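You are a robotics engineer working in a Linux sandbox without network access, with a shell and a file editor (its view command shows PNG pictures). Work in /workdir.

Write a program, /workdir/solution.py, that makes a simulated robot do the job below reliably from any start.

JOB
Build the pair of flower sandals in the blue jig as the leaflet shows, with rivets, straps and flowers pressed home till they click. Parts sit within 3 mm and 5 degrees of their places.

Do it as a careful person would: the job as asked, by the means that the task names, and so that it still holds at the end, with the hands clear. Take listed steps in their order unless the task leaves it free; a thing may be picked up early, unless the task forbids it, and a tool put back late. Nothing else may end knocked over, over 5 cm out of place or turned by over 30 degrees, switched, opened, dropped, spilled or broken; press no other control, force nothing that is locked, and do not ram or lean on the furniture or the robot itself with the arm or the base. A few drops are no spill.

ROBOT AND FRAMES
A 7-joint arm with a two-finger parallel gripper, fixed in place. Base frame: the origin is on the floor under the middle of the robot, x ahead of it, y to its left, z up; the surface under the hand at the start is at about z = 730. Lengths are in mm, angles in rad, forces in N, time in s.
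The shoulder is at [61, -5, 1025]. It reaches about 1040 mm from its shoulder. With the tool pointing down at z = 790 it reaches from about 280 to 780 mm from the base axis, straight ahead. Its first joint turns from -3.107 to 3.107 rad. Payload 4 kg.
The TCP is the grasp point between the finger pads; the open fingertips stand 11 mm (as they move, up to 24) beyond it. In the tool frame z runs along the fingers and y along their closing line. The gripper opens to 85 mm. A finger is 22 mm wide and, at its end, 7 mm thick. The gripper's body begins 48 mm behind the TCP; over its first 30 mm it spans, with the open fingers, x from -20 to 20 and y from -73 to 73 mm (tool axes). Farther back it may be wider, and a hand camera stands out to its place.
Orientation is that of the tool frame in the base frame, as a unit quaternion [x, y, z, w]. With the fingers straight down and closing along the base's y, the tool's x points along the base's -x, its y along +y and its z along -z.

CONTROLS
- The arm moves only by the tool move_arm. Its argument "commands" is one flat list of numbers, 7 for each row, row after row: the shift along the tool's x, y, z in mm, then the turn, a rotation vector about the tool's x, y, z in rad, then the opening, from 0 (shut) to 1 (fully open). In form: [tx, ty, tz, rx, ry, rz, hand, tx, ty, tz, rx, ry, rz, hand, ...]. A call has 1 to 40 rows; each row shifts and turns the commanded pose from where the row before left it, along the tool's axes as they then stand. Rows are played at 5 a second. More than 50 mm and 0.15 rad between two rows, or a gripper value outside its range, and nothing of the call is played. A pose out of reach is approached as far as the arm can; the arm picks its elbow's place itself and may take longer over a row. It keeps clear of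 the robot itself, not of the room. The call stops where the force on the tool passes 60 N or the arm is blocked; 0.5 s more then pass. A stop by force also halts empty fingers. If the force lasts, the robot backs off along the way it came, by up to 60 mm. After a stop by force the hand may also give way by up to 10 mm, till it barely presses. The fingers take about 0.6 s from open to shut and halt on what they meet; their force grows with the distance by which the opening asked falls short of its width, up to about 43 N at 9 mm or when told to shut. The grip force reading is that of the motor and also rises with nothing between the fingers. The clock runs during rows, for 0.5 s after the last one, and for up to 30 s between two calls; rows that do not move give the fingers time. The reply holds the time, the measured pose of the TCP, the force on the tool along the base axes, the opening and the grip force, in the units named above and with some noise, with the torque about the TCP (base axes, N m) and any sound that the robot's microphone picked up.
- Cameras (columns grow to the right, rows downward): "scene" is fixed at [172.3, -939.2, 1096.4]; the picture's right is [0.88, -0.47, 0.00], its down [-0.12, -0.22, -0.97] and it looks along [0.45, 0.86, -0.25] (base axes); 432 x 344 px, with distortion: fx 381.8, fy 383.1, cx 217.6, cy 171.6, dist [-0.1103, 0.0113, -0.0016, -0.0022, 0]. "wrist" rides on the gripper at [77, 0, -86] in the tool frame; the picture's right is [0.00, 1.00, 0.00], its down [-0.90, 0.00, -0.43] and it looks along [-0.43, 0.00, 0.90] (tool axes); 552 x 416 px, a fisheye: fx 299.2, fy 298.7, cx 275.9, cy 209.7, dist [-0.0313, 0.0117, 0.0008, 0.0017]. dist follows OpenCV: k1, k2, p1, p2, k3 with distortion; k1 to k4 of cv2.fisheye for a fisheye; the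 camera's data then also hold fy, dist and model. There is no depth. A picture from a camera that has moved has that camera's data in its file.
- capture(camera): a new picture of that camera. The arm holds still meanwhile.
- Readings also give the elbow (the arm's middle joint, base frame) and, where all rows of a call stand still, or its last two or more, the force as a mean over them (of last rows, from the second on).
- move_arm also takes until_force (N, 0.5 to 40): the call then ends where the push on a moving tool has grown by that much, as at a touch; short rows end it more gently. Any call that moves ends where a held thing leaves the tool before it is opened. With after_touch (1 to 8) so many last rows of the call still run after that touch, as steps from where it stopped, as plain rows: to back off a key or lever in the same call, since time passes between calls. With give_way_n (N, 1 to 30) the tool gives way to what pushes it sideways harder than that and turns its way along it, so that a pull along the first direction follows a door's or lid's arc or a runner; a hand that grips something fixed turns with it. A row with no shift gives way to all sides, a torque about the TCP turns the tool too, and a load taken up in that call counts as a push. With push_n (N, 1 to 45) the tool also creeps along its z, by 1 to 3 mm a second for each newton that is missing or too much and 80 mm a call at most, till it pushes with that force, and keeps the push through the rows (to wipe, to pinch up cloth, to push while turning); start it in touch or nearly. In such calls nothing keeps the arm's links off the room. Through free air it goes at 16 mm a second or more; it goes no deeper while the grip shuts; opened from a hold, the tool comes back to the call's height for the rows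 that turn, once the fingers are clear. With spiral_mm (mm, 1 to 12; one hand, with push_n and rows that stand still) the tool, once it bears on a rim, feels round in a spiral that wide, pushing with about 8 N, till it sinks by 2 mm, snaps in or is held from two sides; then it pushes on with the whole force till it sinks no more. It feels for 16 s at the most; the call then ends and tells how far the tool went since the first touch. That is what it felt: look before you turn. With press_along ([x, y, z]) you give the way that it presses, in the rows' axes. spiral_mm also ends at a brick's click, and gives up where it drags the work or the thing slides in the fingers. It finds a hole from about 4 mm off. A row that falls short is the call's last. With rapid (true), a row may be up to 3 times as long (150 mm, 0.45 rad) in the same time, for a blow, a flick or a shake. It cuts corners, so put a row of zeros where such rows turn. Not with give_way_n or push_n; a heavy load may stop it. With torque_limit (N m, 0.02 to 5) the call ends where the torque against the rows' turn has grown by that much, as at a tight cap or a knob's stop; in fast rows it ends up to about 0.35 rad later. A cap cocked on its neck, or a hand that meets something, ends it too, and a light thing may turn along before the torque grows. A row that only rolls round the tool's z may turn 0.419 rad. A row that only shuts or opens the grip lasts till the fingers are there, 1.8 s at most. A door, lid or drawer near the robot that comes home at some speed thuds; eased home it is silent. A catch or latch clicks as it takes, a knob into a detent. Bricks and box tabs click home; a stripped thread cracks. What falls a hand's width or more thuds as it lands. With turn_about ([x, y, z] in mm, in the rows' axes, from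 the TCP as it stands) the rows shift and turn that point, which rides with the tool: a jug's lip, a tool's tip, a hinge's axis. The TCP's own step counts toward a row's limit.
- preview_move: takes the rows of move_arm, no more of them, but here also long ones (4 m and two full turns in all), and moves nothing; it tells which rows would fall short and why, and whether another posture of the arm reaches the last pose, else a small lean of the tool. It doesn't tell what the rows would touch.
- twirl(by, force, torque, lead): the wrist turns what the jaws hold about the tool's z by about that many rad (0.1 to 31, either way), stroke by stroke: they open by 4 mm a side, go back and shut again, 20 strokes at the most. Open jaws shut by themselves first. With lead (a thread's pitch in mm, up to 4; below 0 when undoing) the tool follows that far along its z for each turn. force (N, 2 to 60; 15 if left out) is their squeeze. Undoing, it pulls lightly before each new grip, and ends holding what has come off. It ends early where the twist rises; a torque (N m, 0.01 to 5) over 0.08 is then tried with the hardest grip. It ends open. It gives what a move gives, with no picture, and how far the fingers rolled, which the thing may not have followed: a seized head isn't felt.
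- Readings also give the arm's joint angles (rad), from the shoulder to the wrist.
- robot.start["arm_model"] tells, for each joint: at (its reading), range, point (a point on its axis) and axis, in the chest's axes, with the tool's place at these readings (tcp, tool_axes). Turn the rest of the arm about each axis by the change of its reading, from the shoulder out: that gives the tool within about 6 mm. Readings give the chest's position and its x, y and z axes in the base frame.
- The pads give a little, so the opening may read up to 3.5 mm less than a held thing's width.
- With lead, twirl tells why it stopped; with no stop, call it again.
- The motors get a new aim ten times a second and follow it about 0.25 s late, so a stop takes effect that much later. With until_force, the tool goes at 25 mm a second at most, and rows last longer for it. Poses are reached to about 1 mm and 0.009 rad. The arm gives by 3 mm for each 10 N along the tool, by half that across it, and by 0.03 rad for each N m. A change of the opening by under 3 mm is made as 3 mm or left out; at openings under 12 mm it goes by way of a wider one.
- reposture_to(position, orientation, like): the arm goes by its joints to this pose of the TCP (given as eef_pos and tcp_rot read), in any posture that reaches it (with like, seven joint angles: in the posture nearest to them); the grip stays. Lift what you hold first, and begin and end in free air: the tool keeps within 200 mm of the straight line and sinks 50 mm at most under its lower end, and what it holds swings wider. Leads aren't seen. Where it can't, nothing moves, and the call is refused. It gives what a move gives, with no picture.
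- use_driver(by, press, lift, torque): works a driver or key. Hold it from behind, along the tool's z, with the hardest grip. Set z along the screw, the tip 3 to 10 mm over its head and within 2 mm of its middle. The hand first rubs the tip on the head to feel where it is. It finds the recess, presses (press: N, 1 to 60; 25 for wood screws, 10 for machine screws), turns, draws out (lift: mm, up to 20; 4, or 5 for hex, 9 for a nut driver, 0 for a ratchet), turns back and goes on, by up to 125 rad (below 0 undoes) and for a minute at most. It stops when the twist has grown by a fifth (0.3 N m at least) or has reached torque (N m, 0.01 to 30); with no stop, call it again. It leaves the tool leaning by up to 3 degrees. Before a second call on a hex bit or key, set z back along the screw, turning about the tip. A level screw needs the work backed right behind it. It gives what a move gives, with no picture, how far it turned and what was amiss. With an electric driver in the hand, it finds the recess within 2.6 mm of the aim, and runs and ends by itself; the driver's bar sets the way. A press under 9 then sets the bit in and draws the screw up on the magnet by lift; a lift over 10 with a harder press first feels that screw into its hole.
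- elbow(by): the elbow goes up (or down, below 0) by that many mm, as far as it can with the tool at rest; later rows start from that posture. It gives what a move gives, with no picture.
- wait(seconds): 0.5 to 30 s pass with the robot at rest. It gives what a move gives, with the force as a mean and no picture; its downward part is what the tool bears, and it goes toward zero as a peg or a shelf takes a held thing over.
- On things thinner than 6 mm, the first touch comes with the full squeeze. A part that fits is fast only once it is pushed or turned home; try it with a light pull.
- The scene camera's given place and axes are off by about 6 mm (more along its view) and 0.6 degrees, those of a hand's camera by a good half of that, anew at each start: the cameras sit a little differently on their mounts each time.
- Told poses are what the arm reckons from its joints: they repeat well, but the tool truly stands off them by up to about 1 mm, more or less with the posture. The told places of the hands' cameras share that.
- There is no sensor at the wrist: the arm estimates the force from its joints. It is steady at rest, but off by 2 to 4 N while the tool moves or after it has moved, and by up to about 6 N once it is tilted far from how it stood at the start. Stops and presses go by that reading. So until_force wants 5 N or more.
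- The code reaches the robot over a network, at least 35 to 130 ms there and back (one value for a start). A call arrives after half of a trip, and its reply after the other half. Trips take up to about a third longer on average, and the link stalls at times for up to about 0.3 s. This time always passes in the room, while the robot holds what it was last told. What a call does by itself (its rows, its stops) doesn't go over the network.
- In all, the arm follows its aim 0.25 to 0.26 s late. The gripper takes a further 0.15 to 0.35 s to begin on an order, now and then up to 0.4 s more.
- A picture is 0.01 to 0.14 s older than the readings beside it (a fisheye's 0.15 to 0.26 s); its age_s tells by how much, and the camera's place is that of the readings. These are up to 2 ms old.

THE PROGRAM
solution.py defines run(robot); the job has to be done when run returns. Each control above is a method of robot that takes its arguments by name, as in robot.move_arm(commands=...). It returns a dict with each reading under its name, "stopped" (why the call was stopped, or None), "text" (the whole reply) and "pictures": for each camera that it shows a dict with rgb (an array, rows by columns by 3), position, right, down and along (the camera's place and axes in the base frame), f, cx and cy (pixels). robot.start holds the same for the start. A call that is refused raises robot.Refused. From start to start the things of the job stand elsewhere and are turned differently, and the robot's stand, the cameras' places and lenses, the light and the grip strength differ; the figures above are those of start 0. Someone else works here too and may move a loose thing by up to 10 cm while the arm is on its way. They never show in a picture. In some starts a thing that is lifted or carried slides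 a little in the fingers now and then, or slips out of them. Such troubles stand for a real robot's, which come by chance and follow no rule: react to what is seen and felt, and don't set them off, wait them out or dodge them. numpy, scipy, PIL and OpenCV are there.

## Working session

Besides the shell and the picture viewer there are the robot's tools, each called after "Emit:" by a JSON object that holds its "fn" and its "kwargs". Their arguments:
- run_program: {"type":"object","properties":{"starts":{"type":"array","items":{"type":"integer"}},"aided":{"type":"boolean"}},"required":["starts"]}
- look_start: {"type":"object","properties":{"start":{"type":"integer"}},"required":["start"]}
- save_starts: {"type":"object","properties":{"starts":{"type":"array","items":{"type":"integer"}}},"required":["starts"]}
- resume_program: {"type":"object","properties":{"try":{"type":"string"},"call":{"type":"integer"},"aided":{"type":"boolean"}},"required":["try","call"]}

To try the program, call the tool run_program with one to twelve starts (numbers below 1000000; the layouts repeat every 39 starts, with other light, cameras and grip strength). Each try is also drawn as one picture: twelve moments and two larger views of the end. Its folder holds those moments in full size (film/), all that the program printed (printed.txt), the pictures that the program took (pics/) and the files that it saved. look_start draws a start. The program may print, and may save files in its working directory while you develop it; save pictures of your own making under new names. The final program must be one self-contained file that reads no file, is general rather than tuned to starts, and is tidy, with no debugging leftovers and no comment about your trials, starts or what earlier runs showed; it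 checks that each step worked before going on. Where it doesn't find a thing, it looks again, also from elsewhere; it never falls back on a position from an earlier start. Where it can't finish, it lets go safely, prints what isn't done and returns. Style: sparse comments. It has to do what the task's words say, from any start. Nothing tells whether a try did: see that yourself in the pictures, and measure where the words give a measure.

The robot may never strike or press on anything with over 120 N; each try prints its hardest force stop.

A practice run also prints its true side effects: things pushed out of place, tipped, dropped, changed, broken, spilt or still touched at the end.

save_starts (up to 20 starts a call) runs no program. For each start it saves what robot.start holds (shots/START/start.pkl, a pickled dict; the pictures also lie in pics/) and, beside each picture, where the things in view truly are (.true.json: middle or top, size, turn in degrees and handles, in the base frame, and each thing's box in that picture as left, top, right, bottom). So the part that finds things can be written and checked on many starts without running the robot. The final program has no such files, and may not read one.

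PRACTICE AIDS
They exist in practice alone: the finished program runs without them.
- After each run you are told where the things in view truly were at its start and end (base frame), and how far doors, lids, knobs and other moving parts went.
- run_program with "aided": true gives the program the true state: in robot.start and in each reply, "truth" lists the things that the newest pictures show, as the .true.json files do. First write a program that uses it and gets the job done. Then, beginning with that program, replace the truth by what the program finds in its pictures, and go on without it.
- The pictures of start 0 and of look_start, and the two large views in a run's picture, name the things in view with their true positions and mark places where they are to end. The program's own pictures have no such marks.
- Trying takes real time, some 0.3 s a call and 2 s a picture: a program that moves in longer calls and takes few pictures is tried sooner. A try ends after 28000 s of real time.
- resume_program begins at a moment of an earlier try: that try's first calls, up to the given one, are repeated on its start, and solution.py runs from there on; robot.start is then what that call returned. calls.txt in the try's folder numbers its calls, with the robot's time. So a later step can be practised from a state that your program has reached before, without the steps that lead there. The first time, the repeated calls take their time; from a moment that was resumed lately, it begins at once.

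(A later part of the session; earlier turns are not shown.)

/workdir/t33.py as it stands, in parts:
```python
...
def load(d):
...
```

View /tmp/e.png

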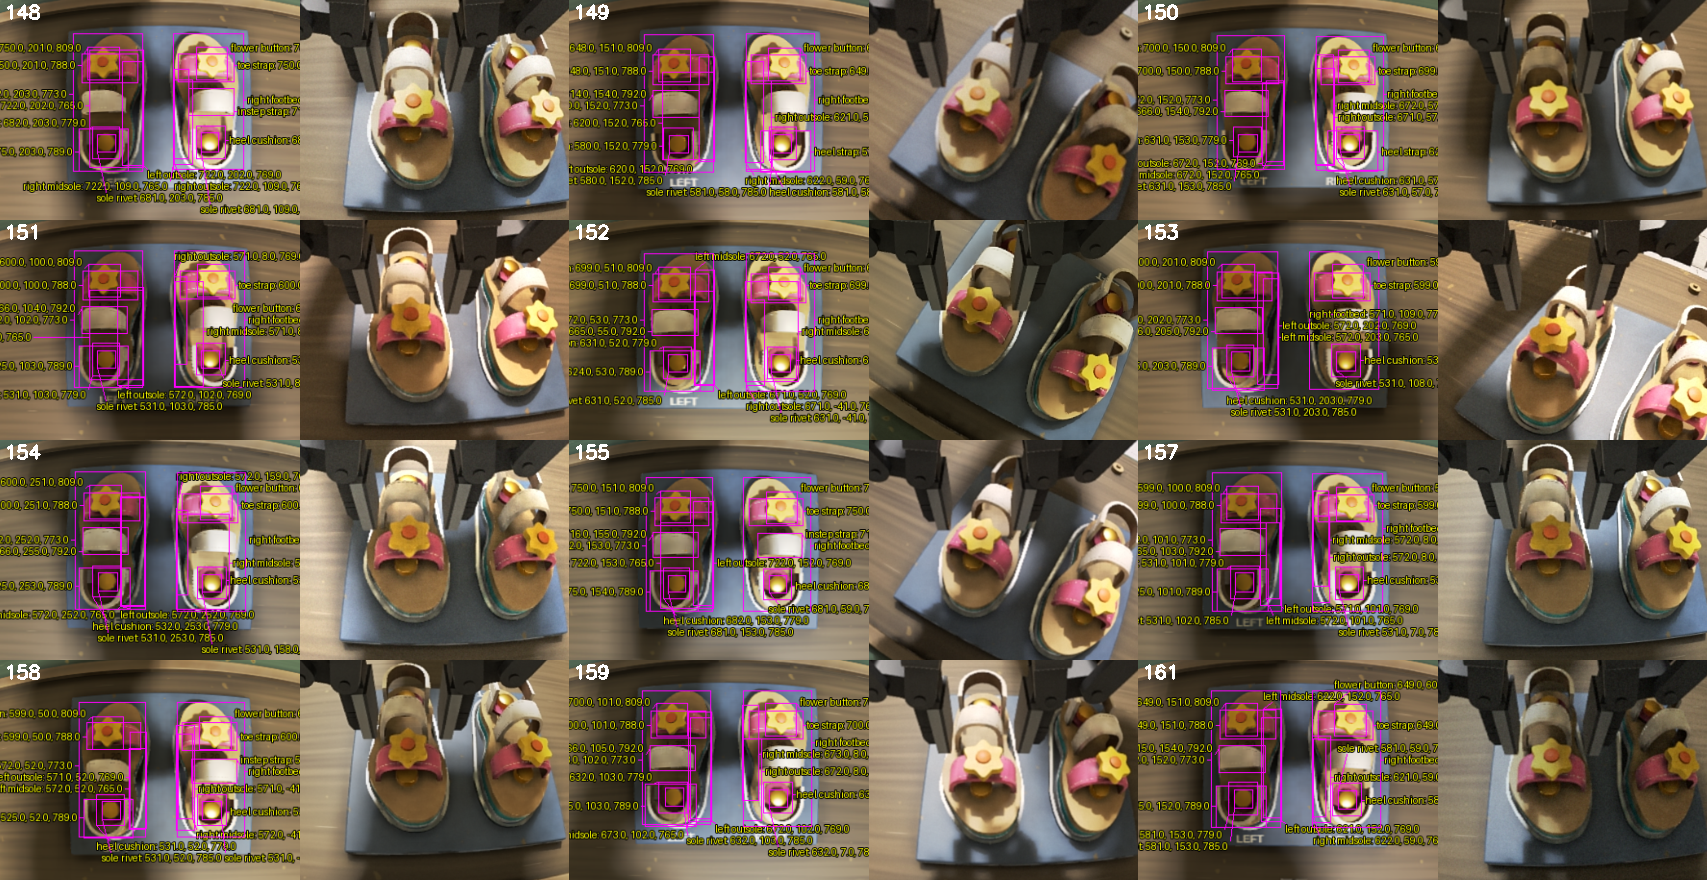

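View /tmp/m.png

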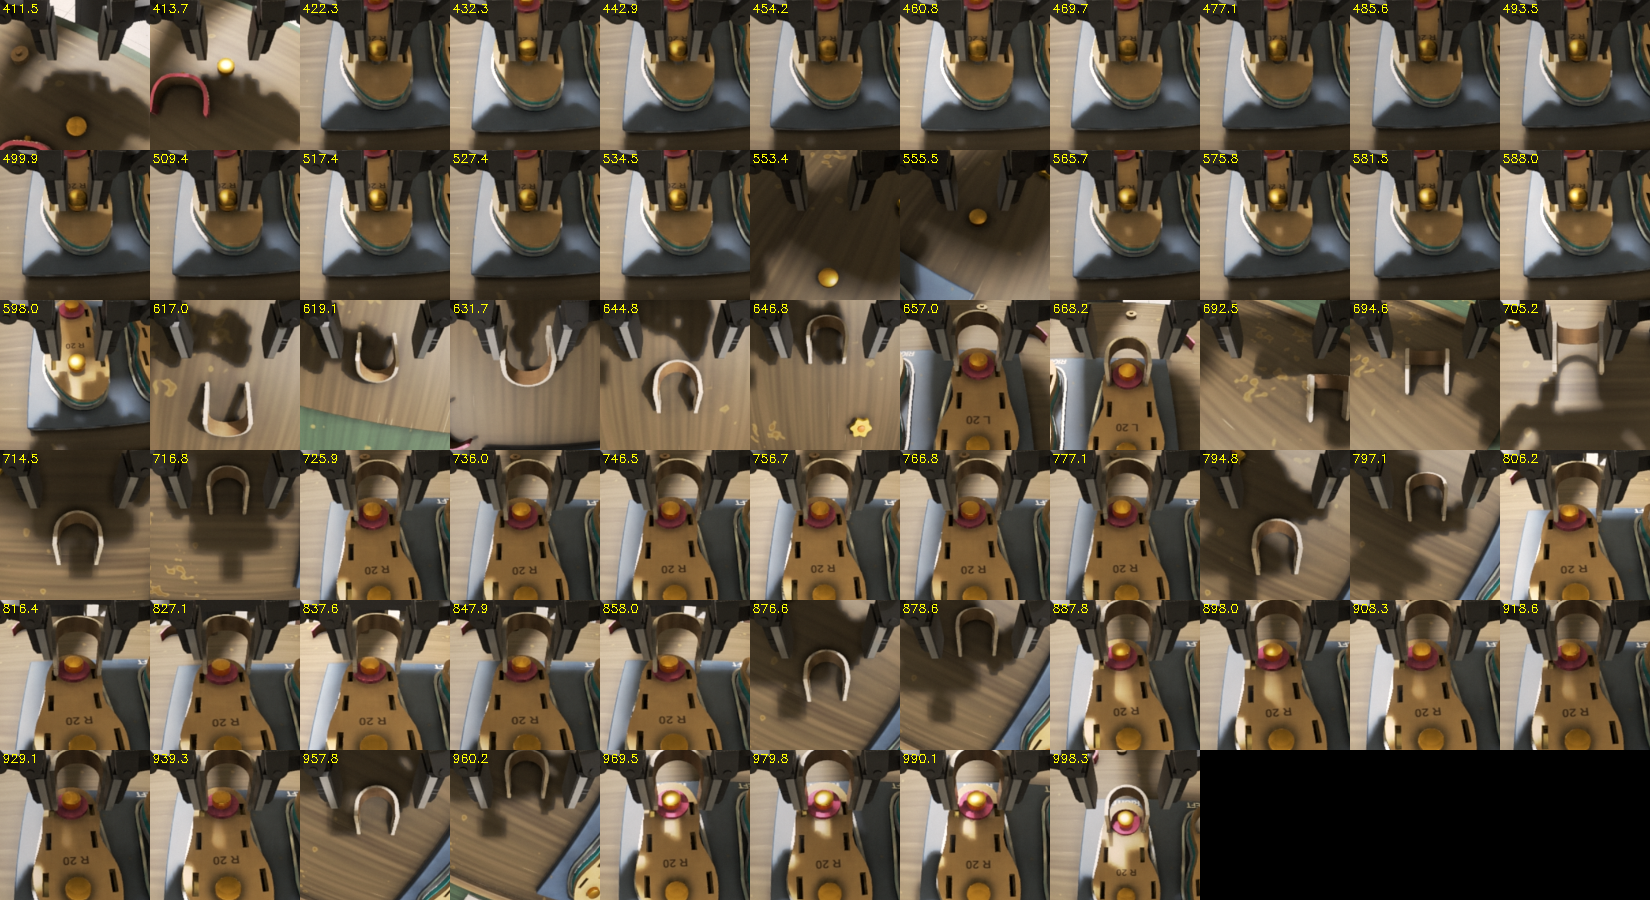

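```bash
cd /workdir && cat > t48.py <<'E'
import cv2,glob,numpy as np,os,json
rows=[]
for d in sorted(glob.glob('runs/048_*')):
    P=sorted(glob.glob(d+'/pics/*_wrist.png'),key=lambda p:int(os.path.basename(p).split('_')[0]))
    N=[int(os.path.basename(p).split('_')[0]) for p in P]
    z=np.array([json.load(open(p[:-3]+'json'))['position'][2] for p in P])
    k=15; ev=[]
    while k<len(P)-2:
        if z[k]>960 and z[k+2]>960:
            ev.append((N[k-1],N[k]))
            T=[cv2.resize(cv2.imread(P[j])[::-1,::-1][48:368,116:436],(170,170),interpolation=cv2.INTER_AREA) for j in (k-2,k-1,k,k+1,min(k+4,len(P)-1))]
            cv2.putText(T[0],f'{d[-3:]} c{N[k-1]}-{N[k]}',(2,12),0,0.45,(0,255,255),1); rows.append(np.hstack(T)); k+=3
        else: k+=1
    print(d[-3:],len(P),ev)
rows+=[rows[0]*0]*(len(rows)%2)
cv2.imwrite('/tmp/m.png',np.vstack([np.hstack(rows[i:i+2]) for i in range(0,len(rows),2)][:10]))
E
python3 t48.py; cmp solution.py runs/048_start161/solution.py && echo same
```

```text
148 137 []
149 123 [(196, 201), (478, 484)]
150 132 [(440, 462), (468, 479), (485, 494), (500, 511), (518, 526)]
151 116 [(489, 498)]
152 115 [(92, 97)]
153 115 []
154 123 [(651, 656)]
155 134 [(64, 70)]
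157 117 [(455, 461)]
158 140 []
159 163 [(1192, 1198)]
161 102 []
same
```

View /tmp/m.png

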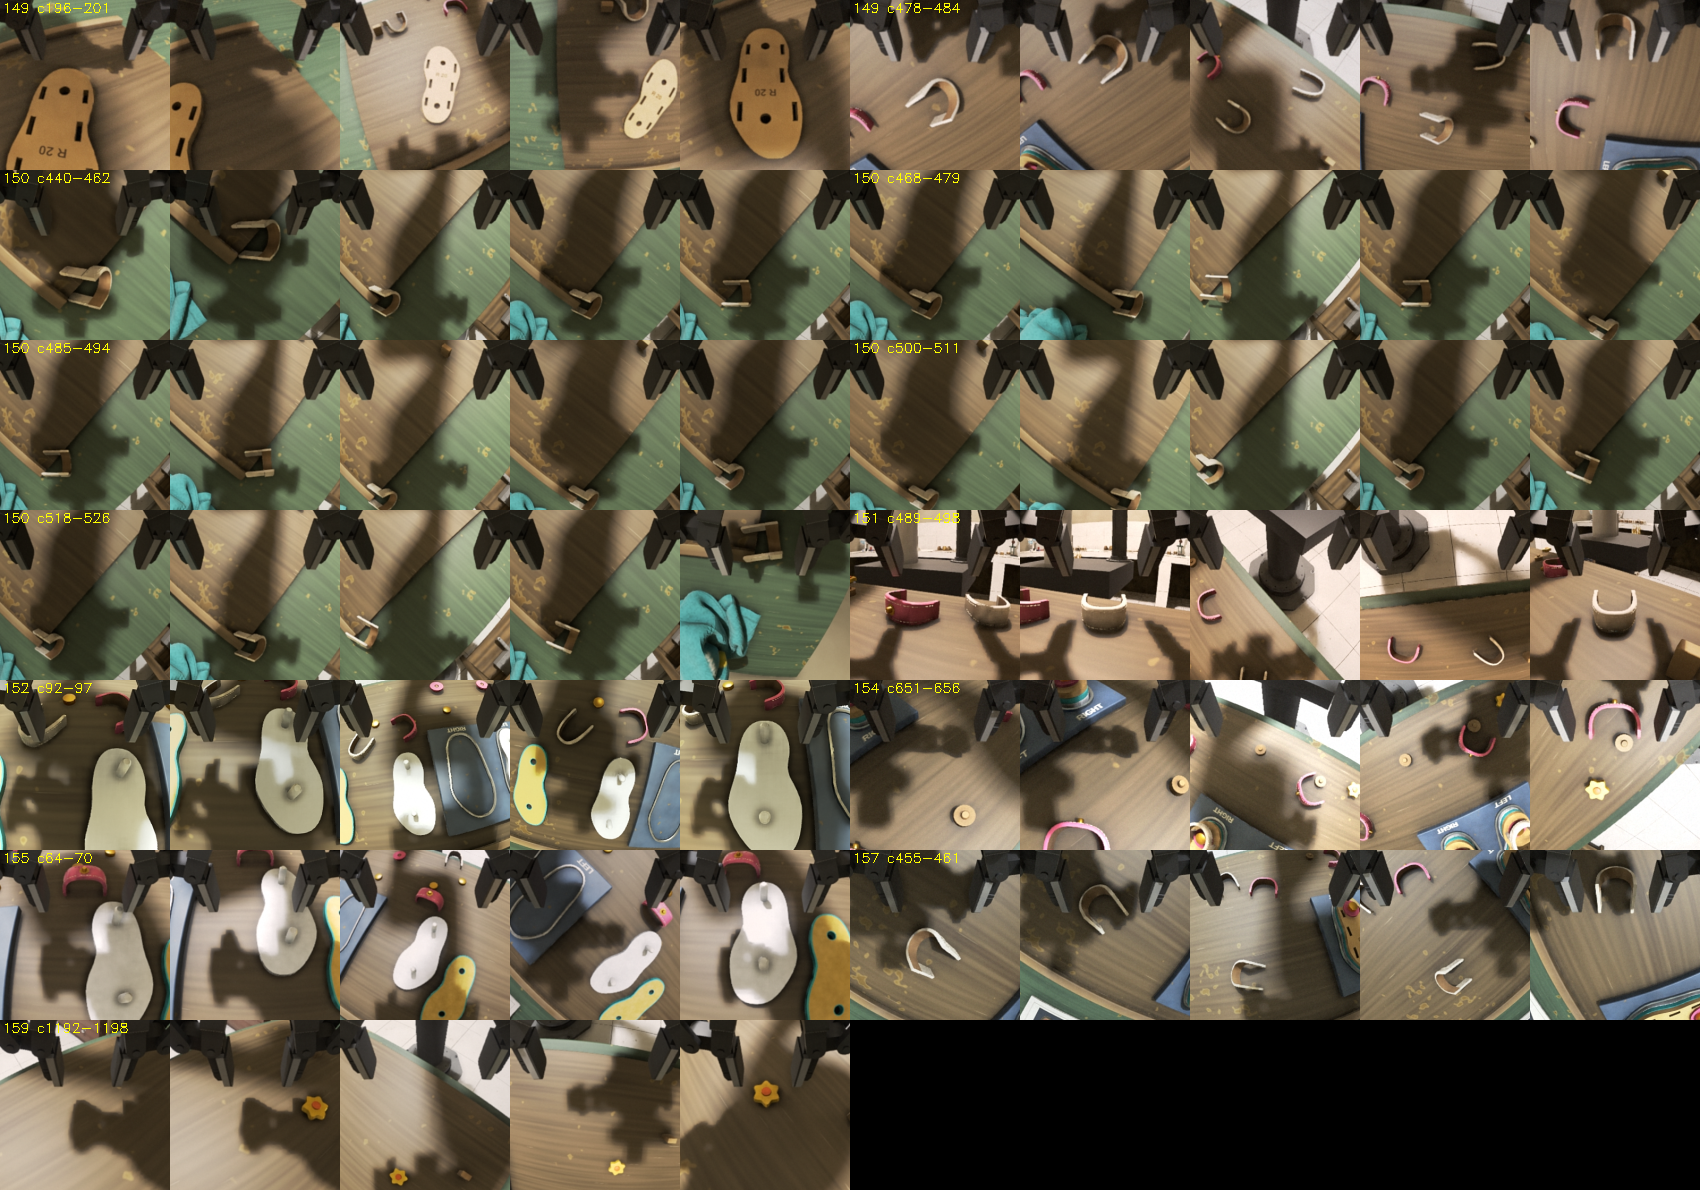

